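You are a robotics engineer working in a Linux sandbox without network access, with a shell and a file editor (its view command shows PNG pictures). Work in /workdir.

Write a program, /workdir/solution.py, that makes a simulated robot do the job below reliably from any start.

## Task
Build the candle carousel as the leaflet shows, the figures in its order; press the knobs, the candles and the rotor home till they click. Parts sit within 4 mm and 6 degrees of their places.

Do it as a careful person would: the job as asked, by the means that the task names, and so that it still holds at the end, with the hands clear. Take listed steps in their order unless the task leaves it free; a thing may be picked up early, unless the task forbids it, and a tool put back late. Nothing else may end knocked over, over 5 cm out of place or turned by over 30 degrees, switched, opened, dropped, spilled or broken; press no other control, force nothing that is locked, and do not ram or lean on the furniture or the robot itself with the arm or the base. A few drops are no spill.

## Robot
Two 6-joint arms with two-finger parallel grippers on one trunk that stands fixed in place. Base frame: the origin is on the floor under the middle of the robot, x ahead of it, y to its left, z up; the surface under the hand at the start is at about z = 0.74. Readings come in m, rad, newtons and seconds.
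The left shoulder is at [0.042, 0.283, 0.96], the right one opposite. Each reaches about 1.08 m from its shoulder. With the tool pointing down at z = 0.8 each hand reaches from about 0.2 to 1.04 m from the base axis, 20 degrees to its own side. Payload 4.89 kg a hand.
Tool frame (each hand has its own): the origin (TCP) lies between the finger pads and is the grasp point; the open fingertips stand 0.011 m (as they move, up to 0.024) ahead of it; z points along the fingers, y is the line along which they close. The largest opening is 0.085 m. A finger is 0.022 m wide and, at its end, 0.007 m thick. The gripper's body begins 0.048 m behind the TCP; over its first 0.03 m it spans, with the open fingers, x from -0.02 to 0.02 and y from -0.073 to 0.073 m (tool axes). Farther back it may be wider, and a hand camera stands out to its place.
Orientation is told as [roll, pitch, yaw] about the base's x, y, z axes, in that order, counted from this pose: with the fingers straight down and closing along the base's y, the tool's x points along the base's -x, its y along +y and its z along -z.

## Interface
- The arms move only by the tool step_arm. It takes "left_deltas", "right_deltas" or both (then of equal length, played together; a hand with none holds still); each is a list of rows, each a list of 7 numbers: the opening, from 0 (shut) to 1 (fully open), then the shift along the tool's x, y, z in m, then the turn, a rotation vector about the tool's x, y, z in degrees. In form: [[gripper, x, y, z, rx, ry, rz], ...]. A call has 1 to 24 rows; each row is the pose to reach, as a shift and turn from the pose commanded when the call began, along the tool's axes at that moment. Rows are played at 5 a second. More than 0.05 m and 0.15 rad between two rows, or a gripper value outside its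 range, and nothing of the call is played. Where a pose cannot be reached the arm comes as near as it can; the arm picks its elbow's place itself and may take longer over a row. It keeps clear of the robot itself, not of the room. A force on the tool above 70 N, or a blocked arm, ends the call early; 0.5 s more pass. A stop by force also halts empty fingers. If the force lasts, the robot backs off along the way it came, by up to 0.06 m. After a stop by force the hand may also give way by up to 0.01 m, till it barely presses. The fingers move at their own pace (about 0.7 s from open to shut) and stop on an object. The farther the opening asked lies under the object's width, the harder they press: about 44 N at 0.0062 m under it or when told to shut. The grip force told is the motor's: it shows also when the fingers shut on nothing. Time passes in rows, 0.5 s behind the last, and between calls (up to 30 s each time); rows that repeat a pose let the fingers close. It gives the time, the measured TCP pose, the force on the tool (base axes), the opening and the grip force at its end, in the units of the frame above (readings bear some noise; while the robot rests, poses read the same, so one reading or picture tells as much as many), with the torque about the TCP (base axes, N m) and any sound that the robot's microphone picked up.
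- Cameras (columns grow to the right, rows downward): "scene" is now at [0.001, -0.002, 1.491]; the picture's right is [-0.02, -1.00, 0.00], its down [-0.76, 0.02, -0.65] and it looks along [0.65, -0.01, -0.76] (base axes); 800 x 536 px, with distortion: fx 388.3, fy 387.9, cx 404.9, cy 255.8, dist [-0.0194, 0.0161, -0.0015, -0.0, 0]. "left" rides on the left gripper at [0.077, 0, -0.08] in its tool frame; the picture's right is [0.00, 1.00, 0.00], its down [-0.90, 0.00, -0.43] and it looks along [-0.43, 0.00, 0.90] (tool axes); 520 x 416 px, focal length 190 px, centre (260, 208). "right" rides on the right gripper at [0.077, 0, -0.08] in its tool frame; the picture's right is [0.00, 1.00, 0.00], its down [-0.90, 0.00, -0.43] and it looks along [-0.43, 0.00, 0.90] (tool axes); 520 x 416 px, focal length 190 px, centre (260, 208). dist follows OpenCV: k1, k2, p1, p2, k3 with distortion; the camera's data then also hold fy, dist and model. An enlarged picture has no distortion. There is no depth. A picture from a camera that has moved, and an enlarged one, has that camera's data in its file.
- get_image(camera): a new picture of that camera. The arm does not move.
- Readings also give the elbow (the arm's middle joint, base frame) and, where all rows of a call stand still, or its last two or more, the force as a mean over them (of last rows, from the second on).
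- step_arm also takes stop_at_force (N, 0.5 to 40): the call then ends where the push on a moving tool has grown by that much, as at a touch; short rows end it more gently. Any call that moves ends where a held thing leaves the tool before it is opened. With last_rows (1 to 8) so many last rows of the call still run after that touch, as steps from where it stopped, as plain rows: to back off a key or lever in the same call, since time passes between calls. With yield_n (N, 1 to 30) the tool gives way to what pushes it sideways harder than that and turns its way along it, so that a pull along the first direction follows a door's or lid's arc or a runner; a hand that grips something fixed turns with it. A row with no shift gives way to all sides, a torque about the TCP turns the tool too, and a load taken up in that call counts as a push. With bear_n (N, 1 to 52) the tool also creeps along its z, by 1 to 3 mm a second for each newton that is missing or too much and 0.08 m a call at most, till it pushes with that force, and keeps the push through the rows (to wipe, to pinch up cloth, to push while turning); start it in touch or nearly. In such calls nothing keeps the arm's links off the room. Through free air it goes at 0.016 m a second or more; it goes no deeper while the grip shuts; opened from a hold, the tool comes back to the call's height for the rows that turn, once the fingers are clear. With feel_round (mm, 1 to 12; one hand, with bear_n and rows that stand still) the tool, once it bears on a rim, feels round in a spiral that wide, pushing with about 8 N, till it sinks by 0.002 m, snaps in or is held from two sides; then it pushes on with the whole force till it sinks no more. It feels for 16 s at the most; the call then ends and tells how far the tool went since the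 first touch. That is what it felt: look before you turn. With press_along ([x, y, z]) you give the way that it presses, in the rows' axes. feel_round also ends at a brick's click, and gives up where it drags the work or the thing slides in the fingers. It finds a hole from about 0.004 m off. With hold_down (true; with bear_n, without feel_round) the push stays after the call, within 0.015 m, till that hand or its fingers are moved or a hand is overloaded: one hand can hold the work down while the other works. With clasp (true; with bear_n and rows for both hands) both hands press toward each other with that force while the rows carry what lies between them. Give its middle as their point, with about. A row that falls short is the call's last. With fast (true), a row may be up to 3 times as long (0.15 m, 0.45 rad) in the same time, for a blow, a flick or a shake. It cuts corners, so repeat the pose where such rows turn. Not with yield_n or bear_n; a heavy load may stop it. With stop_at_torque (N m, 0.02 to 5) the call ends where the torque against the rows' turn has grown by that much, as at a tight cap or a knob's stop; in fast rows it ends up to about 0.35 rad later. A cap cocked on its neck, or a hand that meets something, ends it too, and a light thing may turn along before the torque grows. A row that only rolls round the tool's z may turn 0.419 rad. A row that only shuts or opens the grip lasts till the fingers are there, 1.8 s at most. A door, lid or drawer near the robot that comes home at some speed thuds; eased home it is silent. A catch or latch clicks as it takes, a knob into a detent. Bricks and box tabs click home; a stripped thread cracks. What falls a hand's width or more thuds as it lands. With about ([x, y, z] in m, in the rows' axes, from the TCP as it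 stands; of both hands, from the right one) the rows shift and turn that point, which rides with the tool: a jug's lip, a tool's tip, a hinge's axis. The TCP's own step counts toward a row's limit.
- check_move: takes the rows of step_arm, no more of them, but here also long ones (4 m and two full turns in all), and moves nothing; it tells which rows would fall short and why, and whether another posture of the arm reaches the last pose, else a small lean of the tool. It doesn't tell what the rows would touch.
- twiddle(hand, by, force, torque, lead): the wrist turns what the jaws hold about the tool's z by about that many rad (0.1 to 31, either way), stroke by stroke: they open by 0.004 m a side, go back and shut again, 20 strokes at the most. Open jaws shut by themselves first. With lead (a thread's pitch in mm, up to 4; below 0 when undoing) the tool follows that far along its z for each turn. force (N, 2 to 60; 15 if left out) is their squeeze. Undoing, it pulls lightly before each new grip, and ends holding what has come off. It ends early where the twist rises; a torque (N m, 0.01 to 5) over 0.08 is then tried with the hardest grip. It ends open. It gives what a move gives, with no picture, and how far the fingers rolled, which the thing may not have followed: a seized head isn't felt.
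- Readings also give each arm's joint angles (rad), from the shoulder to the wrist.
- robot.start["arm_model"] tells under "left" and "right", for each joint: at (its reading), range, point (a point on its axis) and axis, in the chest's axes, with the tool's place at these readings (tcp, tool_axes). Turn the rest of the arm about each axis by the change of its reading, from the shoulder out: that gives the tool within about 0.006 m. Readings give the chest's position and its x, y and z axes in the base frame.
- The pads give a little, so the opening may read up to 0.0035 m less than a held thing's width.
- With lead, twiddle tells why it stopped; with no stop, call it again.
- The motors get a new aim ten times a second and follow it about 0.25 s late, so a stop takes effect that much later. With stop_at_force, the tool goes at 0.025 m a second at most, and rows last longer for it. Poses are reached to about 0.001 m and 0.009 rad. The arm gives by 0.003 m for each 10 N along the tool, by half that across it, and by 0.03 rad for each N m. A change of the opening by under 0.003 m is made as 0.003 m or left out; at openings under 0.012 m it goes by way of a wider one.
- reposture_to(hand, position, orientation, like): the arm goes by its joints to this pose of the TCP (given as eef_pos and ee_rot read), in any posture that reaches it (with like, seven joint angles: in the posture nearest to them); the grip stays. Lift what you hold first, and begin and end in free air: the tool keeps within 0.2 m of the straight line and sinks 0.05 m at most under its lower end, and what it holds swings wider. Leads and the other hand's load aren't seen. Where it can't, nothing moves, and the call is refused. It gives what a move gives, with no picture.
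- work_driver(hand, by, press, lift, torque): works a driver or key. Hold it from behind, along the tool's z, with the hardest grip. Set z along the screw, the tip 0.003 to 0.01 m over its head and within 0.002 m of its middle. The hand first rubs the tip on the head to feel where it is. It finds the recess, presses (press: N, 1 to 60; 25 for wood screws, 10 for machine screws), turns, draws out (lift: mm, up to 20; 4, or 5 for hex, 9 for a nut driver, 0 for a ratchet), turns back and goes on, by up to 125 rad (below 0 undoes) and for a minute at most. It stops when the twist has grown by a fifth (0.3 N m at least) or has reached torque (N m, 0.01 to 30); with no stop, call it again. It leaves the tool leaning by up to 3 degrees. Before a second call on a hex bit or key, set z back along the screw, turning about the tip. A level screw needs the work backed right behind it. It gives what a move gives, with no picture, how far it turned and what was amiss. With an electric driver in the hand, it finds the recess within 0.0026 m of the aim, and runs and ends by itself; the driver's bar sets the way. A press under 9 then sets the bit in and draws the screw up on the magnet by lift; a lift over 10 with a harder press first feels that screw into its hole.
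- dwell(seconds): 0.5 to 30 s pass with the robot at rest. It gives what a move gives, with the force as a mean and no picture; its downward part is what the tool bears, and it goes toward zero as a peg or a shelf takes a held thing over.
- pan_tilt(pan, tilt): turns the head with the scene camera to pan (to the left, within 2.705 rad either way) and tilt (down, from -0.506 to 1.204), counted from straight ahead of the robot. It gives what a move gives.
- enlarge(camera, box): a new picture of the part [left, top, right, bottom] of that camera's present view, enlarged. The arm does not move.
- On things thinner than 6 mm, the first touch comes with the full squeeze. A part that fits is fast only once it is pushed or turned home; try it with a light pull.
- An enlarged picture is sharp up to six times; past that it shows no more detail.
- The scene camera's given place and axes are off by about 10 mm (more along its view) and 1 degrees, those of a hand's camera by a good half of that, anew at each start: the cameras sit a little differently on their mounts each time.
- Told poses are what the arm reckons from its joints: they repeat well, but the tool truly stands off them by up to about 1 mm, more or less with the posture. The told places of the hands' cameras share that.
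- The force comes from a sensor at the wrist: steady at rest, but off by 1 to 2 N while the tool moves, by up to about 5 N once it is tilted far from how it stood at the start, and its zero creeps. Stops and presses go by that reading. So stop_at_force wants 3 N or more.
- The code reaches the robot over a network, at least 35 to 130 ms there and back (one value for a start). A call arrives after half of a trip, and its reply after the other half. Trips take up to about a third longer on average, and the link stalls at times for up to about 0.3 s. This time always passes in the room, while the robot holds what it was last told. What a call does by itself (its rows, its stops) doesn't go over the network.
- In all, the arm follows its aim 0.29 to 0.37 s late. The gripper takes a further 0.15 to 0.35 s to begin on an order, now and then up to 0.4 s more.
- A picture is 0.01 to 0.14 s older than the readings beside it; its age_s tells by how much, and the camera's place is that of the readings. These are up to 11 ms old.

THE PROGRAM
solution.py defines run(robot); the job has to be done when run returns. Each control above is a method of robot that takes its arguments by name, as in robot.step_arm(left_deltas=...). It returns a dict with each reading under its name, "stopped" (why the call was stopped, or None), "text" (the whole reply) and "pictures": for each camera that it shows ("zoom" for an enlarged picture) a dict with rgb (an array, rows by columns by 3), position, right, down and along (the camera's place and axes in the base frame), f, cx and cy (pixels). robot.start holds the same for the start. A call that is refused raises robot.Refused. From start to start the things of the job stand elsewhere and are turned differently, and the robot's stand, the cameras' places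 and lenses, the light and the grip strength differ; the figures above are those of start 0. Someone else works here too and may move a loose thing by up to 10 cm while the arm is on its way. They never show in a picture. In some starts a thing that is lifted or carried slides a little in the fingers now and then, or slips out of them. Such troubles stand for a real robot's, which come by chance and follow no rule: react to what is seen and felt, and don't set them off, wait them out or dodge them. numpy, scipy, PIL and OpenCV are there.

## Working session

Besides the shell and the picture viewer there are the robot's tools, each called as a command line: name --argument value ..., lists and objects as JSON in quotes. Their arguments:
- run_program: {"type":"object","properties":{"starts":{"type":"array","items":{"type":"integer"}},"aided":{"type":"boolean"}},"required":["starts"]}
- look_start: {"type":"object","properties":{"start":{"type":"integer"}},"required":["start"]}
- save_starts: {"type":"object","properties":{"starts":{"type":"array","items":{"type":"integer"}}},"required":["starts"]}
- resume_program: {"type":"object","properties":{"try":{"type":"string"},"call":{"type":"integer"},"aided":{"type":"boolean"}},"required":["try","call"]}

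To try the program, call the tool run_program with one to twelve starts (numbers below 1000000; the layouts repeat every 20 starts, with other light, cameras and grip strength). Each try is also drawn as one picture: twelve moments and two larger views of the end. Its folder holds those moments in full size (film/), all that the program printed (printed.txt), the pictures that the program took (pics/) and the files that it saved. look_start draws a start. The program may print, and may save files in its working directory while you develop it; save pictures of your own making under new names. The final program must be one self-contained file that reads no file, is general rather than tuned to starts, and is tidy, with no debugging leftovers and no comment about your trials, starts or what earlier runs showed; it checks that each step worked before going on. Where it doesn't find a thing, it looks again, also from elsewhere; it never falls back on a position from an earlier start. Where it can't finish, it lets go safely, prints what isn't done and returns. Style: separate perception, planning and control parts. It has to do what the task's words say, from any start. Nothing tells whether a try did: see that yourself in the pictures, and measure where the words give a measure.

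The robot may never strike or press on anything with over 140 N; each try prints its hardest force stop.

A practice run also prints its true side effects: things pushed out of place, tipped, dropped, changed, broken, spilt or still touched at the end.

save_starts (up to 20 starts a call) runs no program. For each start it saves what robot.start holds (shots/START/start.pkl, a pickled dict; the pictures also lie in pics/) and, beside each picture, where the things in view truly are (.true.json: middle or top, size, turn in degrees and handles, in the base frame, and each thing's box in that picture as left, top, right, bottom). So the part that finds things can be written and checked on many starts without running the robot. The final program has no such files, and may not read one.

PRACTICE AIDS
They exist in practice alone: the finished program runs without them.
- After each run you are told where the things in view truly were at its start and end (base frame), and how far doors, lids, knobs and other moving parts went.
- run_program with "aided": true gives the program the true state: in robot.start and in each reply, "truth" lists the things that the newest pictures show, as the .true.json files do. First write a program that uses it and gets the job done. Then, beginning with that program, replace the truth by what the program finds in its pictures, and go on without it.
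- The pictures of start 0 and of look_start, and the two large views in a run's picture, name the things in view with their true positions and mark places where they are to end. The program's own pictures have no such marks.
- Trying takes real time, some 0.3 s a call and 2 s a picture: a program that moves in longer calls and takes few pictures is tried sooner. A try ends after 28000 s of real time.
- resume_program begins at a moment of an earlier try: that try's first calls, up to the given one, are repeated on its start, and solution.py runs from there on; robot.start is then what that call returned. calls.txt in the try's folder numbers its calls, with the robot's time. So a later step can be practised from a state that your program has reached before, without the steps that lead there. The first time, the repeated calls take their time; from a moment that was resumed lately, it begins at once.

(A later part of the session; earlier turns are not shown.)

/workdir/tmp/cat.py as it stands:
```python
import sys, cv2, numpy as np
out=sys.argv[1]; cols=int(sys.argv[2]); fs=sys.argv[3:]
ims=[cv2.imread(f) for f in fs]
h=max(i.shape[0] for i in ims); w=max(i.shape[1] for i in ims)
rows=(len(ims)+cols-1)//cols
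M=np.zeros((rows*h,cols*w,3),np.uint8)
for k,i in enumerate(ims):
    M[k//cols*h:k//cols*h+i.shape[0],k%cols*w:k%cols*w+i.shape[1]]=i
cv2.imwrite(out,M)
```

run_program --starts '[1,2,3,4,5,6,7,9,10,11,12,13]'

```text
start 1: the program ran to its end; ended at 0 s after 1 calls; force stops 0; side effects: none; picture: runs/004_start1/film.png
truly, at the start (base frame, m): carousel base middle [0.423, 0.051, 0.756], turned 122.0 degrees; spindle bearing middle [0.652, -0.296, 0.749], turned -140.0 degrees; carousel spindle middle [0.672, -0.148, 0.832], turned 92.0 degrees; carousel turntable middle [0.489, 0.288, 0.752], turned -157.0 degrees; wooden fir middle [0.409, -0.14, 0.766], turned -166.0 degrees; wooden snowman middle [0.55, -0.278, 0.763], turned 140.0 degrees; wooden gnome middle [0.546, -0.177, 0.766], turned 55.0 degrees; carousel post middle [0.669, -0.079, 0.819], turned 92.0 degrees; carousel post middle [0.675, -0.217, 0.819], turned 92.0 degrees; carousel crossbar middle [0.684, 0.107, 0.745], turned -109.0 degrees; post knob middle [0.867, -0.204, 0.749], turned 33.0 degrees; post knob middle [0.776, -0.166, 0.749], turned 1.0 degrees; carousel rotor middle [0.672, 0.306, 0.761], turned 101.0 degrees; carousel candle middle [0.617, -0.081, 0.778], turned 92.0 degrees; carousel candle middle [0.619, -0.127, 0.778], turned 92.0 degrees; carousel candle middle [0.621, -0.173, 0.778], turned 92.0 degrees
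truly, at the end (base frame, m): carousel base middle [0.423, 0.051, 0.756], turned 122.0 degrees; spindle bearing middle [0.652, -0.296, 0.749], turned -140.0 degrees; carousel spindle middle [0.672, -0.148, 0.832], turned 92.0 degrees; carousel turntable middle [0.489, 0.288, 0.752], turned -157.0 degrees; wooden fir middle [0.409, -0.14, 0.766], turned -166.0 degrees; wooden snowman middle [0.55, -0.278, 0.763], turned 140.0 degrees; wooden gnome middle [0.546, -0.177, 0.766], turned 55.0 degrees; carousel post middle [0.669, -0.079, 0.819], turned 92.0 degrees; carousel post middle [0.675, -0.217, 0.819], turned 92.0 degrees; carousel crossbar middle [0.684, 0.107, 0.745], turned -109.0 degrees; post knob middle [0.867, -0.204, 0.749], turned 33.0 degrees; post knob middle [0.776, -0.166, 0.749], turned 1.0 degrees; carousel rotor middle [0.672, 0.306, 0.761], turned 101.0 degrees; carousel candle middle [0.617, -0.081, 0.778], turned 92.0 degrees; carousel candle middle [0.619, -0.127, 0.778], turned 92.0 degrees; carousel candle middle [0.621, -0.173, 0.778], turned 92.0 degrees

start 2: the program ran to its end; ended at 0 s after 1 calls; force stops 0; side effects: none; picture: runs/004_start2/film.png
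truly, at the start (base frame, m): carousel base middle [0.541, 0.015, 0.756], turned 67.0 degrees; spindle bearing middle [0.667, -0.163, 0.749], turned -150.0 degrees; carousel spindle middle [0.859, -0.254, 0.832], turned 79.0 degrees; carousel turntable middle [0.643, 0.259, 0.752], turned -70.0 degrees; wooden fir middle [0.711, -0.289, 0.766], turned 105.0 degrees; wooden snowman middle [0.928, -0.392, 0.763], turned -1.0 degrees; wooden gnome middle [0.744, -0.032, 0.766], turned -31.0 degrees; carousel post middle [0.872, -0.186, 0.819], turned 79.0 degrees; carousel post middle [0.846, -0.321, 0.819], turned 79.0 degrees; carousel crossbar middle [0.804, 0.07, 0.745], turned -179.0 degrees; post knob middle [0.589, -0.397, 0.749], turned -7.0 degrees; post knob middle [0.718, 0.013, 0.749], turned -92.0 degrees; carousel rotor middle [0.81, 0.181, 0.761], turned 86.0 degrees; carousel candle middle [0.821, -0.176, 0.778], turned 79.0 degrees; carousel candle middle [0.812, -0.221, 0.778], turned 79.0 degrees; carousel candle middle [0.803, -0.266, 0.778], turned 79.0 degrees
truly, at the end (base frame, m): carousel base middle [0.541, 0.015, 0.756], turned 67.0 degrees; spindle bearing middle [0.667, -0.163, 0.749], turned -150.0 degrees; carousel spindle middle [0.859, -0.254, 0.832], turned 79.0 degrees; carousel turntable middle [0.643, 0.259, 0.752], turned -70.0 degrees; wooden fir middle [0.711, -0.289, 0.766], turned 105.0 degrees; wooden snowman middle [0.928, -0.392, 0.763], turned -1.0 degrees; wooden gnome middle [0.744, -0.032, 0.766], turned -31.0 degrees; carousel post middle [0.872, -0.186, 0.819], turned 79.0 degrees; carousel post middle [0.846, -0.321, 0.819], turned 79.0 degrees; carousel crossbar middle [0.804, 0.07, 0.745], turned -179.0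 degrees; post knob middle [0.589, -0.397, 0.749], turned -7.0 degrees; post knob middle [0.718, 0.013, 0.749], turned -92.0 degrees; carousel rotor middle [0.81, 0.181, 0.761], turned 86.0 degrees; carousel candle middle [0.821, -0.176, 0.778], turned 79.0 degrees; carousel candle middle [0.812, -0.221, 0.778], turned 79.0 degrees; carousel candle middle [0.803, -0.266, 0.778], turned 79.0 degrees

start 3: the program ran to its end; ended at 0 s after 1 calls; force stops 0; side effects: none; picture: runs/004_start3/film.png
truly, at the start (base frame, m): carousel base middle [0.663, 0.089, 0.756], turned -82.0 degrees; spindle bearing middle [0.712, -0.075, 0.749], turned -16.0 degrees; carousel spindle middle [0.805, -0.198, 0.832], turned 86.0 degrees; carousel turntable middle [0.53, 0.305, 0.752], turned 31.0 degrees; wooden fir middle [0.59, -0.071, 0.766], turned -151.0 degrees; wooden snowman middle [0.471, -0.254, 0.763], turned 102.0 degrees; wooden gnome middle [0.514, -0.155, 0.766], turned 13.0 degrees; carousel post middle [0.81, -0.129, 0.819], turned 86.0 degrees; carousel post middle [0.801, -0.267, 0.819], turned 86.0 degrees; carousel crossbar middle [0.818, 0.077, 0.745], turned 82.0 degrees; post knob middle [0.485, 0.117, 0.749], turned 124.0 degrees; post knob middle [0.516, -0.02, 0.749], turned -144.0 degrees; carousel rotor middle [0.713, 0.322, 0.761], turned 0.0 degrees; carousel candle middle [0.758, -0.126, 0.778], turned 86.0 degrees; carousel candle middle [0.755, -0.172, 0.778], turned 86.0 degrees; carousel candle middle [0.752, -0.217, 0.778], turned 86.0 degrees
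truly, at the end (base frame, m): carousel base middle [0.663, 0.089, 0.756], turned -82.0 degrees; spindle bearing middle [0.712, -0.075, 0.749], turned -16.0 degrees; carousel spindle middle [0.805, -0.198, 0.832], turned 86.0 degrees; carousel turntable middle [0.53, 0.305, 0.752], turned 31.0 degrees; wooden fir middle [0.59, -0.071, 0.766], turned -151.0 degrees; wooden snowman middle [0.471, -0.254, 0.763], turned 102.0 degrees; wooden gnome middle [0.514, -0.155, 0.766], turned 13.0 degrees; carousel post middle [0.81, -0.129, 0.819], turned 86.0 degrees; carousel post middle [0.801, -0.267, 0.819], turned 86.0 degrees; carousel crossbar middle [0.818, 0.077, 0.745], turned 82.0 degrees; post knob middle [0.485, 0.117, 0.749], turned 124.0 degrees; post knob middle [0.516, -0.02, 0.749], turned -144.0 degrees; carousel rotor middle [0.713, 0.322, 0.761], turned 0.0 degrees; carousel candle middle [0.758, -0.126, 0.778], turned 86.0 degrees; carousel candle middle [0.755, -0.172, 0.778], turned 86.0 degrees; carousel candle middle [0.752, -0.217, 0.778], turned 86.0 degrees

start 4: the program ran to its end; ended at 0 s after 1 calls; force stops 0; side effects: none; picture: runs/004_start4/film.png
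truly, at the start (base frame, m): carousel base middle [0.655, -0.077, 0.756], turned -94.0 degrees; spindle bearing middle [0.513, -0.128, 0.749], turned 14.0 degrees; carousel spindle middle [0.765, -0.332, 0.832], turned 85.0 degrees; carousel turntable middle [0.493, 0.121, 0.752], turned -9.0 degrees; wooden fir middle [0.511, -0.228, 0.766], turned -36.0 degrees; wooden snowman middle [0.569, -0.277, 0.763], turned 27.0 degrees; wooden gnome middle [0.97, -0.354, 0.766], turned 53.0 degrees; carousel post middle [0.772, -0.263, 0.819], turned 85.0 degrees; carousel post middle [0.759, -0.4, 0.819], turned 85.0 degrees; carousel crossbar middle [0.827, -0.108, 0.745], turned 83.0 degrees; post knob middle [0.593, -0.227, 0.749], turned 106.0 degrees; post knob middle [0.429, -0.334, 0.749], turned -5.0 degrees; carousel rotor middle [0.729, 0.204, 0.761], turned 83.0 degrees; carousel candle middle [0.72, -0.258, 0.778], turned 85.0 degrees; carousel candle middle [0.716, -0.304, 0.778], turned 85.0 degrees; carousel candle middle [0.711, -0.35, 0.778], turned 85.0 degrees
truly, at the end (base frame, m): carousel base middle [0.655, -0.077, 0.756], turned -94.0 degrees; spindle bearing middle [0.513, -0.128, 0.749], turned 14.0 degrees; carousel spindle middle [0.765, -0.332, 0.832], turned 85.0 degrees; carousel turntable middle [0.493, 0.121, 0.752], turned -9.0 degrees; wooden fir middle [0.511, -0.228, 0.766], turned -36.0 degrees; wooden snowman middle [0.569, -0.277, 0.763], turned 27.0 degrees; wooden gnome middle [0.97, -0.354, 0.766], turned 53.0 degrees; carousel post middle [0.772, -0.263, 0.819], turned 85.0 degrees; carousel post middle [0.759, -0.4, 0.819], turned 85.0 degrees; carousel crossbar middle [0.827, -0.108, 0.745], turned 83.0 degrees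; post knob middle [0.593, -0.227, 0.749], turned 106.0 degrees; post knob middle [0.429, -0.334, 0.749], turned -5.0 degrees; carousel rotor middle [0.729, 0.204, 0.761], turned 83.0 degrees; carousel candle middle [0.72, -0.258, 0.778], turned 85.0 degrees; carousel candle middle [0.716, -0.304, 0.778], turned 85.0 degrees; carousel candle middle [0.711, -0.35, 0.778], turned 85.0 degrees

start 5: the program ran to its end; ended at 0 s after 1 calls; force stops 0; side effects: none; picture: runs/004_start5/film.png
truly, at the start (base frame, m): carousel base middle [0.622, -0.033, 0.756], turned -90.0 degrees; spindle bearing middle [0.531, -0.299, 0.749], turned 68.0 degrees; carousel spindle middle [0.733, -0.282, 0.832], turned 101.0 degrees; carousel turntable middle [0.424, 0.144, 0.752], turned 1.0 degrees; wooden fir middle [0.421, -0.02, 0.766], turned -168.0 degrees; wooden snowman middle [0.545, -0.219, 0.763], turned 104.0 degrees; wooden gnome middle [0.498, -0.367, 0.766], turned -91.0 degrees; carousel post middle [0.72, -0.214, 0.819], turned 101.0 degrees; carousel post middle [0.747, -0.35, 0.819], turned 101.0 degrees; carousel crossbar middle [0.765, -0.03, 0.745], turned -90.0 degrees; post knob middle [0.81, -0.332, 0.749], turned 113.0 degrees; post knob middle [0.443, -0.139, 0.749], turned 138.0 degrees; carousel rotor middle [0.683, 0.225, 0.761], turned 171.0 degrees; carousel candle middle [0.669, -0.224, 0.778], turned 101.0 degrees; carousel candle middle [0.678, -0.27, 0.778], turned 101.0 degrees; carousel candle middle [0.687, -0.315, 0.778], turned 101.0 degrees
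truly, at the end (base frame, m): carousel base middle [0.622, -0.033, 0.756], turned -90.0 degrees; spindle bearing middle [0.531, -0.299, 0.749], turned 68.0 degrees; carousel spindle middle [0.733, -0.282, 0.832], turned 101.0 degrees; carousel turntable middle [0.424, 0.144, 0.752], turned 1.0 degrees; wooden fir middle [0.421, -0.02, 0.766], turned -168.0 degrees; wooden snowman middle [0.545, -0.219, 0.763], turned 104.0 degrees; wooden gnome middle [0.498, -0.367, 0.766], turned -91.0 degrees; carousel post middle [0.72, -0.214, 0.819], turned 101.0 degrees; carousel post middle [0.747, -0.35, 0.819], turned 101.0 degrees; carousel crossbar middle [0.765, -0.03, 0.745], turned -90.0 degrees; post knob middle [0.81, -0.332, 0.749], turned 113.0 degrees; post knob middle [0.443, -0.139, 0.749], turned 138.0 degrees; carousel rotor middle [0.683, 0.225, 0.761], turned 171.0 degrees; carousel candle middle [0.669, -0.224, 0.778], turned 101.0 degrees; carousel candle middle [0.678, -0.27, 0.778], turned 101.0 degrees; carousel candle middle [0.687, -0.315, 0.778], turned 101.0 degrees

start 6: the program ran to its end; ended at 0 s after 1 calls; force stops 0; side effects: none; picture: runs/004_start6/film.png
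truly, at the start (base frame, m): carousel base middle [0.495, -0.097, 0.756], turned 1.0 degrees; spindle bearing middle [0.674, -0.152, 0.749], turned -130.0 degrees; carousel spindle middle [0.774, -0.296, 0.832], turned 96.0 degrees; carousel turntable middle [0.52, 0.137, 0.752], turned -52.0 degrees; wooden fir middle [0.635, -0.205, 0.766], turned 148.0 degrees; wooden snowman middle [0.853, -0.379, 0.763], turned 61.0 degrees; wooden gnome middle [0.931, -0.341, 0.766], turned -23.0 degrees; carousel post middle [0.766, -0.227, 0.819], turned 96.0 degrees; carousel post middle [0.781, -0.365, 0.819], turned 96.0 degrees; carousel crossbar middle [0.715, -0.054, 0.745], turned 5.0 degrees; post knob middle [0.626, -0.304, 0.749], turned 21.0 degrees; post knob middle [0.717, -0.165, 0.749], turned 109.0 degrees; carousel rotor middle [0.759, 0.093, 0.761], turned 90.0 degrees; carousel candle middle [0.715, -0.233, 0.778], turned 96.0 degrees; carousel candle middle [0.72, -0.279, 0.778], turned 96.0 degrees; carousel candle middle [0.725, -0.324, 0.778], turned 96.0 degrees
truly, at the end (base frame, m): carousel base middle [0.495, -0.097, 0.756], turned 1.0 degrees; spindle bearing middle [0.674, -0.152, 0.749], turned -130.0 degrees; carousel spindle middle [0.774, -0.296, 0.832], turned 96.0 degrees; carousel turntable middle [0.52, 0.137, 0.752], turned -52.0 degrees; wooden fir middle [0.635, -0.205, 0.766], turned 148.0 degrees; wooden snowman middle [0.853, -0.379, 0.763], turned 61.0 degrees; wooden gnome middle [0.931, -0.341, 0.766], turned -23.0 degrees; carousel post middle [0.766, -0.227, 0.819], turned 96.0 degrees; carousel post middle [0.781, -0.365, 0.819], turned 96.0 degrees; carousel crossbar middle [0.715, -0.054, 0.745], turned 5.0 degrees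; post knob middle [0.626, -0.304, 0.749], turned 21.0 degrees; post knob middle [0.717, -0.165, 0.749], turned 109.0 degrees; carousel rotor middle [0.759, 0.093, 0.761], turned 90.0 degrees; carousel candle middle [0.715, -0.233, 0.778], turned 96.0 degrees; carousel candle middle [0.72, -0.279, 0.778], turned 96.0 degrees; carousel candle middle [0.725, -0.324, 0.778], turned 96.0 degrees

start 7: the program ran to its end; ended at 0 s after 1 calls; force stops 0; side effects: none; picture: runs/004_start7/film.png
truly, at the start (base frame, m): carousel base middle [0.518, -0.02, 0.756], turned -1.0 degrees; spindle bearing middle [0.597, -0.309, 0.749], turned 121.0 degrees; carousel spindle middle [0.757, -0.238, 0.832], turned 94.0 degrees; carousel turntable middle [0.54, 0.168, 0.752], turned -73.0 degrees; wooden fir middle [0.866, -0.394, 0.766], turned 148.0 degrees; wooden snowman middle [0.634, -0.17, 0.763], turned 145.0 degrees; wooden gnome middle [0.62, -0.359, 0.766], turned -85.0 degrees; carousel post middle [0.752, -0.17, 0.819], turned 94.0 degrees; carousel post middle [0.762, -0.307, 0.819], turned 94.0 degrees; carousel crossbar middle [0.726, -0.062, 0.745], turned 18.0 degrees; post knob middle [0.66, 0.028, 0.749], turned 78.0 degrees; post knob middle [0.621, -0.255, 0.749], turned -63.0 degrees; carousel rotor middle [0.725, 0.227, 0.761], turned 108.0 degrees; carousel candle middle [0.701, -0.173, 0.778], turned 94.0 degrees; carousel candle middle [0.704, -0.219, 0.778], turned 94.0 degrees; carousel candle middle [0.707, -0.265, 0.778], turned 94.0 degrees
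truly, at the end (base frame, m): carousel base middle [0.518, -0.02, 0.756], turned -1.0 degrees; spindle bearing middle [0.597, -0.309, 0.749], turned 121.0 degrees; carousel spindle middle [0.757, -0.238, 0.832], turned 94.0 degrees; carousel turntable middle [0.54, 0.168, 0.752], turned -73.0 degrees; wooden fir middle [0.866, -0.394, 0.766], turned 148.0 degrees; wooden snowman middle [0.634, -0.17, 0.763], turned 145.0 degrees; wooden gnome middle [0.62, -0.359, 0.766], turned -85.0 degrees; carousel post middle [0.752, -0.17, 0.819], turned 94.0 degrees; carousel post middle [0.762, -0.307, 0.819], turned 94.0 degrees; carousel crossbar middle [0.726, -0.062, 0.745], turned 18.0 degrees; post knob middle [0.66, 0.028, 0.749], turned 78.0 degrees; post knob middle [0.621, -0.255, 0.749], turned -63.0 degrees; carousel rotor middle [0.725, 0.227, 0.761], turned 108.0 degrees; carousel candle middle [0.701, -0.173, 0.778], turned 94.0 degrees; carousel candle middle [0.704, -0.219, 0.778], turned 94.0 degrees; carousel candle middle [0.707, -0.265, 0.778], turned 94.0 degrees

start 9: the program ran to its end; ended at 0 s after 1 calls; force stops 0; side effects: none; picture: runs/004_start9/film.png
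truly, at the start (base frame, m): carousel base middle [0.669, 0.036, 0.756], turned -94.0 degrees; spindle bearing middle [0.663, -0.143, 0.749], turned -178.0 degrees; carousel spindle middle [0.79, -0.235, 0.832], turned 89.0 degrees; carousel turntable middle [0.61, 0.234, 0.752], turned -113.0 degrees; wooden fir middle [0.861, -0.381, 0.766], turned 135.0 degrees; wooden snowman middle [0.614, -0.143, 0.763], turned -136.0 degrees; wooden gnome middle [0.604, -0.258, 0.766], turned -84.0 degrees; carousel post middle [0.791, -0.166, 0.819], turned 89.0 degrees; carousel post middle [0.788, -0.304, 0.819], turned 89.0 degrees; carousel crossbar middle [0.83, -0.036, 0.745], turned -85.0 degrees; post knob middle [0.582, -0.193, 0.749], turned -41.0 degrees; post knob middle [0.521, 0.034, 0.749], turned 154.0 degrees; carousel rotor middle [0.78, 0.235, 0.761], turned 90.0 degrees; carousel candle middle [0.739, -0.164, 0.778], turned 89.0 degrees; carousel candle middle [0.738, -0.21, 0.778], turned 89.0 degrees; carousel candle middle [0.737, -0.256, 0.778], turned 89.0 degrees
truly, at the end (base frame, m): carousel base middle [0.669, 0.036, 0.756], turned -94.0 degrees; spindle bearing middle [0.663, -0.143, 0.749], turned -178.0 degrees; carousel spindle middle [0.79, -0.235, 0.832], turned 89.0 degrees; carousel turntable middle [0.61, 0.234, 0.752], turned -113.0 degrees; wooden fir middle [0.861, -0.381, 0.766], turned 135.0 degrees; wooden snowman middle [0.614, -0.143, 0.763], turned -136.0 degrees; wooden gnome middle [0.604, -0.258, 0.766], turned -84.0 degrees; carousel post middle [0.791, -0.166, 0.819], turned 89.0 degrees; carousel post middle [0.788, -0.304, 0.819], turned 89.0 degrees; carousel crossbar middle [0.83, -0.036, 0.745], turned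 -85.0 degrees; post knob middle [0.582, -0.193, 0.749], turned -41.0 degrees; post knob middle [0.521, 0.034, 0.749], turned 154.0 degrees; carousel rotor middle [0.78, 0.235, 0.761], turned 90.0 degrees; carousel candle middle [0.739, -0.164, 0.778], turned 89.0 degrees; carousel candle middle [0.738, -0.21, 0.778], turned 89.0 degrees; carousel candle middle [0.737, -0.256, 0.778], turned 89.0 degrees

start 10: the program ran to its end; ended at 0 s after 1 calls; force stops 0; side effects: none; picture: runs/004_start10/film.png
truly, at the start (base frame, m): carousel base middle [0.657, 0.017, 0.756], turned -91.0 degrees; spindle bearing middle [0.524, -0.324, 0.749], turned 171.0 degrees; carousel spindle middle [0.811, -0.252, 0.832], turned 101.0 degrees; carousel turntable middle [0.51, 0.261, 0.752], turned 169.0 degrees; wooden fir middle [0.465, -0.133, 0.766], turned 11.0 degrees; wooden snowman middle [0.507, -0.189, 0.763], turned 123.0 degrees; wooden gnome middle [0.626, -0.234, 0.766], turned 129.0 degrees; carousel post middle [0.798, -0.184, 0.819], turned 101.0 degrees; carousel post middle [0.824, -0.32, 0.819], turned 101.0 degrees; carousel crossbar middle [0.809, 0.04, 0.745], turned 100.0 degrees; post knob middle [0.931, -0.29, 0.749], turned -5.0 degrees; post knob middle [0.515, -0.043, 0.749], turned -106.0 degrees; carousel rotor middle [0.767, 0.28, 0.761], turned -92.0 degrees; carousel candle middle [0.747, -0.194, 0.778], turned 101.0 degrees; carousel candle middle [0.756, -0.239, 0.778], turned 101.0 degrees; carousel candle middle [0.764, -0.284, 0.778], turned 101.0 degrees
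truly, at the end (base frame, m): carousel base middle [0.657, 0.017, 0.756], turned -91.0 degrees; spindle bearing middle [0.524, -0.324, 0.749], turned 171.0 degrees; carousel spindle middle [0.811, -0.252, 0.832], turned 101.0 degrees; carousel turntable middle [0.51, 0.261, 0.752], turned 169.0 degrees; wooden fir middle [0.465, -0.133, 0.766], turned 11.0 degrees; wooden snowman middle [0.507, -0.189, 0.763], turned 123.0 degrees; wooden gnome middle [0.626, -0.234, 0.766], turned 129.0 degrees; carousel post middle [0.798, -0.184, 0.819], turned 101.0 degrees; carousel post middle [0.824, -0.32, 0.819], turned 101.0 degrees; carousel crossbar middle [0.809, 0.04, 0.745], turned 100.0 degrees; post knob middle [0.931, -0.29, 0.749], turned -5.0 degrees; post knob middle [0.515, -0.043, 0.749], turned -106.0 degrees; carousel rotor middle [0.767, 0.28, 0.761], turned -92.0 degrees; carousel candle middle [0.747, -0.194, 0.778], turned 101.0 degrees; carousel candle middle [0.756, -0.239, 0.778], turned 101.0 degrees; carousel candle middle [0.764, -0.284, 0.778], turned 101.0 degrees

start 11: the program ran to its end; ended at 0 s after 1 calls; force stops 0; side effects: none; picture: runs/004_start11/film.png
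truly, at the start (base frame, m): carousel base middle [0.593, -0.048, 0.756], turned 171.0 degrees; spindle bearing middle [0.431, -0.224, 0.749], turned 107.0 degrees; carousel spindle middle [0.729, -0.359, 0.832], turned 92.0 degrees; carousel turntable middle [0.61, 0.231, 0.752], turned -180.0 degrees; wooden fir middle [0.876, -0.337, 0.766], turned -90.0 degrees; wooden snowman middle [0.762, -0.05, 0.763], turned -74.0 degrees; wooden gnome middle [0.586, -0.309, 0.766], turned 139.0 degrees; carousel post middle [0.727, -0.29, 0.819], turned 92.0 degrees; carousel post middle [0.731, -0.428, 0.819], turned 92.0 degrees; carousel crossbar middle [0.83, -0.098, 0.745], turned 89.0 degrees; post knob middle [0.612, -0.254, 0.749], turned -14.0 degrees; post knob middle [0.479, -0.409, 0.749], turned -7.0 degrees; carousel rotor middle [0.759, 0.202, 0.761], turned -179.0 degrees; carousel candle middle [0.675, -0.292, 0.778], turned 92.0 degrees; carousel candle middle [0.676, -0.338, 0.778], turned 92.0 degrees; carousel candle middle [0.678, -0.384, 0.778], turned 92.0 degrees
truly, at the end (base frame, m): carousel base middle [0.593, -0.048, 0.756], turned 171.0 degrees; spindle bearing middle [0.431, -0.224, 0.749], turned 107.0 degrees; carousel spindle middle [0.729, -0.359, 0.832], turned 92.0 degrees; carousel turntable middle [0.61, 0.231, 0.752], turned -180.0 degrees; wooden fir middle [0.876, -0.337, 0.766], turned -90.0 degrees; wooden snowman middle [0.762, -0.05, 0.763], turned -74.0 degrees; wooden gnome middle [0.586, -0.309, 0.766], turned 139.0 degrees; carousel post middle [0.727, -0.29, 0.819], turned 92.0 degrees; carousel post middle [0.731, -0.428, 0.819], turned 92.0 degrees; carousel crossbar middle [0.83, -0.098, 0.745], turned 89.0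 degrees; post knob middle [0.612, -0.254, 0.749], turned -14.0 degrees; post knob middle [0.479, -0.409, 0.749], turned -7.0 degrees; carousel rotor middle [0.759, 0.202, 0.761], turned -179.0 degrees; carousel candle middle [0.675, -0.292, 0.778], turned 92.0 degrees; carousel candle middle [0.676, -0.338, 0.778], turned 92.0 degrees; carousel candle middle [0.678, -0.384, 0.778], turned 92.0 degrees

start 12: the program ran to its end; ended at 0 s after 1 calls; force stops 0; side effects: none; picture: runs/004_start12/film.png
truly, at the start (base frame, m): carousel base middle [0.713, -0.038, 0.756], turned -94.0 degrees; spindle bearing middle [0.566, -0.259, 0.749], turned -70.0 degrees; carousel spindle middle [0.859, -0.315, 0.832], turned 85.0 degrees; carousel turntable middle [0.506, 0.157, 0.752], turned 177.0 degrees; wooden fir middle [0.673, -0.216, 0.766], turned -10.0 degrees; wooden snowman middle [0.555, -0.146, 0.763], turned 116.0 degrees; wooden gnome middle [0.512, -0.013, 0.766], turned 38.0 degrees; carousel post middle [0.865, -0.246, 0.819], turned 85.0 degrees; carousel post middle [0.853, -0.383, 0.819], turned 85.0 degrees; carousel crossbar middle [0.86, -0.025, 0.745], turned 84.0 degrees; post knob middle [0.622, -0.381, 0.749], turned -67.0 degrees; post knob middle [0.486, -0.191, 0.749], turned -86.0 degrees; carousel rotor middle [0.714, 0.256, 0.761], turned 98.0 degrees; carousel candle middle [0.813, -0.241, 0.778], turned 85.0 degrees; carousel candle middle [0.809, -0.287, 0.778], turned 85.0 degrees; carousel candle middle [0.805, -0.333, 0.778], turned 85.0 degrees
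truly, at the end (base frame, m): carousel base middle [0.713, -0.038, 0.756], turned -94.0 degrees; spindle bearing middle [0.566, -0.259, 0.749], turned -70.0 degrees; carousel spindle middle [0.859, -0.315, 0.832], turned 85.0 degrees; carousel turntable middle [0.506, 0.157, 0.752], turned 177.0 degrees; wooden fir middle [0.673, -0.216, 0.766], turned -10.0 degrees; wooden snowman middle [0.555, -0.146, 0.763], turned 116.0 degrees; wooden gnome middle [0.512, -0.013, 0.766], turned 38.0 degrees; carousel post middle [0.865, -0.246, 0.819], turned 85.0 degrees; carousel post middle [0.853, -0.383, 0.819], turned 85.0 degrees; carousel crossbar middle [0.86, -0.025, 0.745], turned 84.0 degrees; post knob middle [0.622, -0.381, 0.749], turned -67.0 degrees; post knob middle [0.486, -0.191, 0.749], turned -86.0 degrees; carousel rotor middle [0.714, 0.256, 0.761], turned 98.0 degrees; carousel candle middle [0.813, -0.241, 0.778], turned 85.0 degrees; carousel candle middle [0.809, -0.287, 0.778], turned 85.0 degrees; carousel candle middle [0.805, -0.333, 0.778], turned 85.0 degrees

start 13: the program ran to its end; ended at 0 s after 1 calls; force stops 0; side effects: none; picture: runs/004_start13/film.png
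truly, at the start (base frame, m): carousel base middle [0.663, 0.076, 0.756], turned -89.0 degrees; spindle bearing middle [0.502, -0.182, 0.749], turned -169.0 degrees; carousel spindle middle [0.784, -0.142, 0.832], turned 94.0 degrees; carousel turntable middle [0.458, 0.242, 0.752], turned 127.0 degrees; wooden fir middle [0.598, -0.167, 0.766], turned -119.0 degrees; wooden snowman middle [0.774, -0.271, 0.763], turned 129.0 degrees; wooden gnome middle [0.917, -0.257, 0.766], turned 73.0 degrees; carousel post middle [0.78, -0.073, 0.819], turned 94.0 degrees; carousel post middle [0.789, -0.211, 0.819], turned 94.0 degrees; carousel crossbar middle [0.493, -0.014, 0.745], turned 76.0 degrees; post knob middle [0.923, -0.203, 0.749], turned 144.0 degrees; post knob middle [0.596, -0.106, 0.749], turned 115.0 degrees; carousel rotor middle [0.706, 0.35, 0.761], turned 91.0 degrees; carousel candle middle [0.728, -0.077, 0.778], turned 94.0 degrees; carousel candle middle [0.731, -0.123, 0.778], turned 94.0 degrees; carousel candle middle [0.734, -0.168, 0.778], turned 94.0 degrees
truly, at the end (base frame, m): carousel base middle [0.663, 0.076, 0.756], turned -89.0 degrees; spindle bearing middle [0.502, -0.182, 0.749], turned -169.0 degrees; carousel spindle middle [0.784, -0.142, 0.832], turned 94.0 degrees; carousel turntable middle [0.458, 0.242, 0.752], turned 127.0 degrees; wooden fir middle [0.598, -0.167, 0.766], turned -119.0 degrees; wooden snowman middle [0.774, -0.271, 0.763], turned 129.0 degrees; wooden gnome middle [0.917, -0.257, 0.766], turned 73.0 degrees; carousel post middle [0.78, -0.073, 0.819], turned 94.0 degrees; carousel post middle [0.789, -0.211, 0.819], turned 94.0 degrees; carousel crossbar middle [0.493, -0.014, 0.745], turned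 76.0 degrees; post knob middle [0.923, -0.203, 0.749], turned 144.0 degrees; post knob middle [0.596, -0.106, 0.749], turned 115.0 degrees; carousel rotor middle [0.706, 0.35, 0.761], turned 91.0 degrees; carousel candle middle [0.728, -0.077, 0.778], turned 94.0 degrees; carousel candle middle [0.731, -0.123, 0.778], turned 94.0 degrees; carousel candle middle [0.734, -0.168, 0.778], turned 94.0 degrees
```

```bash
cd /workdir; ls runs; python3 - <<'E'
import glob,cv2,numpy as np,re
fs=sorted(glob.glob('runs/*/pics/001_zoom.png'))
ims=[]
for f in fs:
    im=cv2.imread(f); h,w=im.shape[:2]
    c=im[int(h*.36):int(h*.72),0:int(w*.56)]
    c=cv2.resize(c,(520,240))
    cv2.putText(c,re.search(r'start(\d+)',f).group(1),(5,235),0,.8,(255,0,0),2)
    ims.append(c)
while len(ims)%3: ims.append(ims[0]*0)
cv2.imwrite('tmp/a.png',np.vstack([np.hstack(ims[i:i+3]) for i in range(0,len(ims),3)]))
E
```

```text
002_start1
003_start0
004_start1
004_start10
004_start11
004_start12
004_start13
004_start2
004_start3
004_start4
004_start5
004_start6
004_start7
004_start9
```

View /workdir/tmp/a.png

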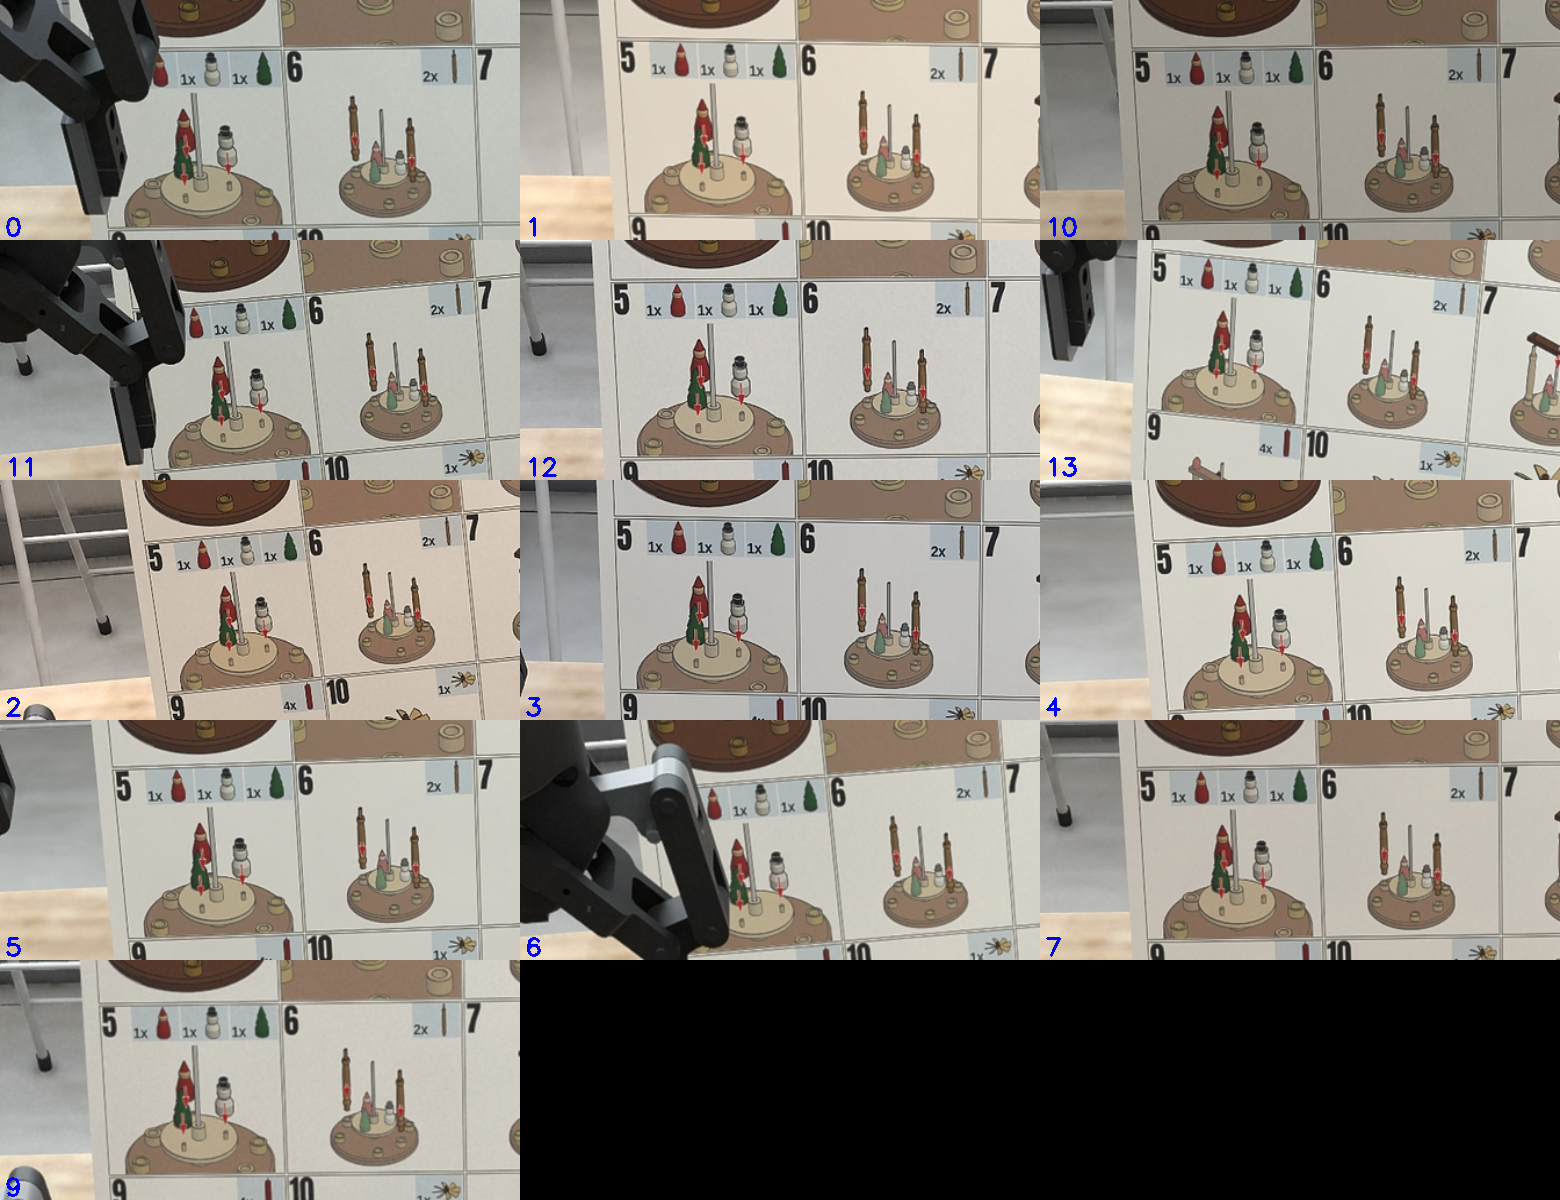

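```bash
cd /workdir
cat > solution.py <<'E'
import numpy as np, time
from scipy.spatial.transform import Rotation as Rot
D=np.diag([-1.,1,-1])
def pose(r,h): return np.array(r[h+'_eef_pos']), Rot.from_euler('xyz',r[h+'_ee_rot']).as_matrix()@D
def move(robot,r,h,p,R,g,**kw):
    p0,R0=pose(r,h)
    d=R0.T@(p-p0); w=Rot.from_matrix(R0.T@R).as_rotvec()
    n=int(max(1,np.ceil(np.linalg.norm(d)/.04),np.ceil(np.linalg.norm(w)/.14)))
    rows=[[g,*(d*k/n),*np.degrees(w*k/n)] for k in range(1,n+1)]
    t=time.time()
    r=robot.step_arm(**{h+'_deltas':rows},**kw)
    p1,R1=pose(r,h)
    print('rows',n,'t',r['t'],'real',round(time.time()-t,2),'err',np.round((p1-p)*1000,1),np.round(Rot.from_matrix(R1@R.T).as_rotvec(),4),list(r['pictures']))
    return r
def run(robot):
    r=robot.start
    print(r.keys())
    r=move(robot,r,'right',np.array([.5,-.1,.95]),D,1)
    print(r['text']); print(r.keys())
    Rl=Rot.from_euler('z',-90,degrees=True).as_matrix()@D
    r=move(robot,r,'left',np.array([.45,.12,1.0]),Rl,0.25)
    r=move(robot,r,'right',np.array([.45,-.12,1.0]),D,0.25)
    r=move(robot,r,'right',np.array([.45,-.12,1.0]),D,0.25)
    t=time.time(); q=robot.get_image(camera='scene'); print(time.time()-t, q.keys(), q['text'])
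    t=time.time(); q=robot.enlarge(camera='scene',box=[180,60,400,290]); print(time.time()-t, q.keys())
    q=robot.enlarge(camera='scene',box=[400,60,620,290])
    t=time.time(); q=robot.get_image(camera='right'); print(time.time()-t)
    t=time.time(); q=robot.enlarge(camera='right',box=[190,200,330,312]); print(time.time()-t)
    R2=Rot.from_euler('xyz',[0,-35,30],degrees=True).as_matrix()@D
    r=move(robot,r,'right',np.array([.5,-.15,1.0]),R2,0)
    print(r['text'])
    r=move(robot,r,'right',np.array([.5,-.15,1.0]),R2,0)
    r=move(robot,r,'right',np.array([.5,-.15,1.0]),R2,0)
    r=move(robot,r,'right',np.array([.5005,-.15,1.0]),R2,0)
    q=robot.get_image(camera='right')
    print({k:v for k,v in q['pictures']['right'].items() if k!='rgb'}, pose(r,'right'))
    print(robot.check_move(right_deltas=[[0,0,0,0,0,0,170],[0,0,0,0,0,0,250]]))
    print(robot.check_move(right_deltas=[[0,0,0,0.9,0,0,0]]))
    print(robot.dwell(seconds=0.5)['text'])
E
```

```text
(no output)
```

run_program --starts '[0]' --aided true

```text
start 0: the program ran to its end; ended at 14 s after 17 calls; force stops 0; side effects: none; picture: runs/005_start0/film.png
truly, at the start (base frame, m): carousel base middle [0.595, 0.048, 0.756], turned -180.0 degrees; spindle bearing middle [0.435, -0.036, 0.749], turned -100.0 degrees; carousel spindle middle [0.751, -0.215, 0.832], turned 96.0 degrees; carousel turntable middle [0.536, 0.242, 0.752], turned 62.0 degrees; wooden fir middle [0.525, -0.183, 0.766], turned -50.0 degrees; wooden snowman middle [0.454, -0.135, 0.763], turned 124.0 degrees; wooden gnome middle [0.405, -0.149, 0.766], turned 91.0 degrees; carousel post middle [0.744, -0.147, 0.819], turned 96.0 degrees; carousel post middle [0.758, -0.284, 0.819], turned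 96.0 degrees; carousel crossbar middle [0.755, 0.056, 0.745], turned -93.0 degrees; post knob middle [0.434, -0.268, 0.749], turned -110.0 degrees; post knob middle [0.415, -0.074, 0.749], turned 171.0 degrees; carousel rotor middle [0.709, 0.251, 0.761], turned 86.0 degrees; carousel candle middle [0.692, -0.152, 0.778], turned 96.0 degrees; carousel candle middle [0.697, -0.198, 0.778], turned 96.0 degrees; carousel candle middle [0.701, -0.243, 0.778], turned 96.0 degrees
truly, at the end (base frame, m): carousel base middle [0.595, 0.048, 0.756], turned -180.0 degrees; spindle bearing middle [0.435, -0.036, 0.749], turned -100.0 degrees; carousel spindle middle [0.751, -0.215, 0.832], turned 96.0 degrees; carousel turntable middle [0.536, 0.242, 0.752], turned 62.0 degrees; wooden fir middle [0.525, -0.183, 0.766], turned -50.0 degrees; wooden snowman middle [0.454, -0.135, 0.763], turned 124.0 degrees; wooden gnome middle [0.405, -0.149, 0.766], turned 91.0 degrees; carousel post middle [0.744, -0.147, 0.819], turned 96.0 degrees; carousel post middle [0.758, -0.284, 0.819], turned 96.0 degrees; carousel crossbar middle [0.755, 0.056, 0.745], turned -93.0 degrees; post knob middle [0.434, -0.268, 0.749], turned -110.0 degrees; post knob middle [0.415, -0.074, 0.749], turned 171.0 degrees; carousel rotor middle [0.709, 0.251, 0.761], turned 86.0 degrees; carousel candle middle [0.692, -0.152, 0.778], turned 96.0 degrees; carousel candle middle [0.697, -0.198, 0.778], turned 96.0 degrees; carousel candle middle [0.701, -0.243, 0.778], turned 96.0 degrees
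e': [0.024, 0.024, 0.052], 'yaw': -50.0, 'tilt': 0, 'foot_top_z': [0.74, 0.792]}, {'name': 'wooden snowman', 'centre': [0.454, -0.135, 0.763], 'size': [0.024, 0.024, 0.047], 'yaw': 124.0, 'tilt': 0, 'foot_top_z': [0.74, 0.787]}, {'name': 'wooden gnome', 'centre': [0.405, -0.149, 0.766], 'size': [0.024, 0.024, 0.052], 'yaw': 91.0, 'tilt': 0, 'foot_top_z': [0.74, 0.792]}, {'name': 'carousel post', 'centre': [0.744, -0.147, 0.819], 'size': [0.017, 0.017, 0.148], 'yaw': 96.0, 'tilt': 0, 'foot_top_z': [0.745, 0.893]}, {'name': 'carousel post', 'centre': [0.758, -0.284, 0.819], 'size': [0.017, 0.017, 0.148], 'yaw': 96.0, 'tilt': 0, 'foot_top_z': [0.745, 0.893]}, {'name': 'carousel crossbar', 'centre': [0.755, 0.056, 0.745], 'size': [0.176, 0.024, 0.01], 'yaw': -93.0, 'tilt': 0, 'foot_top_z': [0.74, 0.75]}, {'name': 'post knob', 'centre': [0.434, -0.268, 0.749], 'size': [0.018, 0.018, 0.025], 'yaw': -110.0, 'tilt': 90, 'foot_top_z': [0.74, 0.758]}, {'name': 'post knob', 'centre': [0.415, -0.074, 0.749], 'size': [0.018, 0.018, 0.025], 'yaw': 171.0, 'tilt': 90, 'foot_top_z': [0.74, 0.758]}, {'name': 'carousel rotor', 'centre': [0.709, 0.251, 0.761], 'size': [0.152, 0.152, 0.042], 'yaw': 86.0, 'tilt': 0, 'foot_top_z': [0.74, 0.782]}, {'name': 'carousel candle', 'centre': [0.692, -0.152, 0.778], 'size': [0.014, 0.014, 0.066], 'yaw': 96.0, 'tilt': 0, 'foot_top_z': [0.745, 0.811]}, {'name': 'carousel candle', 'centre': [0.697, -0.198, 0.778], 'size': [0.014, 0.014, 0.066], 'yaw': 96.0, 'tilt': 0, 'foot_top_z': [0.745, 0.811]}, {'name': 'carousel candle', 'centre': [0.701, -0.243, 0.778], 'size': [0.014, 0.014, 0.066], 'yaw': 96.0, 'tilt': 0, 'foot_top_z': [0.745, 0.811]}], 'pictures': {}}
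t: 14.3
left_eef_pos: [0.4497, 0.1196, 1.0001]
left_ee_rot: [0.004, 0.003, -1.573]
left_wrist_force: [0.8, 0.1, -0.2]
left_mean force: [0.34, -0.05, -0.43]
left_moment: [0.0, 0.11, 0.01]
left_width: 0.0216
left_grip_force: 0.0
left_joint angles: [0.384, 0.019, 0.0, 1.925, 1.948, 1.576, -1.19]
left_elbow: [0.0646, 0.41, 1.385]
right_eef_pos: [0.5001, -0.1496, 0.9999]
right_ee_rot: [0.002, -0.611, 0.522]
right_wrist_force: [-0.2, 0.1, -0.9]
right_mean force: [-0.3, 0.11, -0.94]
right_moment: [0.0, -0.09, -0.03]
right_width: 0.0
right_grip_force: 33.9
right_joint angles: [0.199, -0.094, 0.0, 2.325, 2.815, 1.388, -0.269]
right_elbow: [0.019, -0.421, 1.383]
chest position: [-0.0, -0.0001, 0.96]
chest axes: [[1.0, 0.0, 0.0], [0.0, 1.0, 0.0], [0.0, 0.0, 1.0]]
head pan, tilt: [-0.023, 0.867]
```

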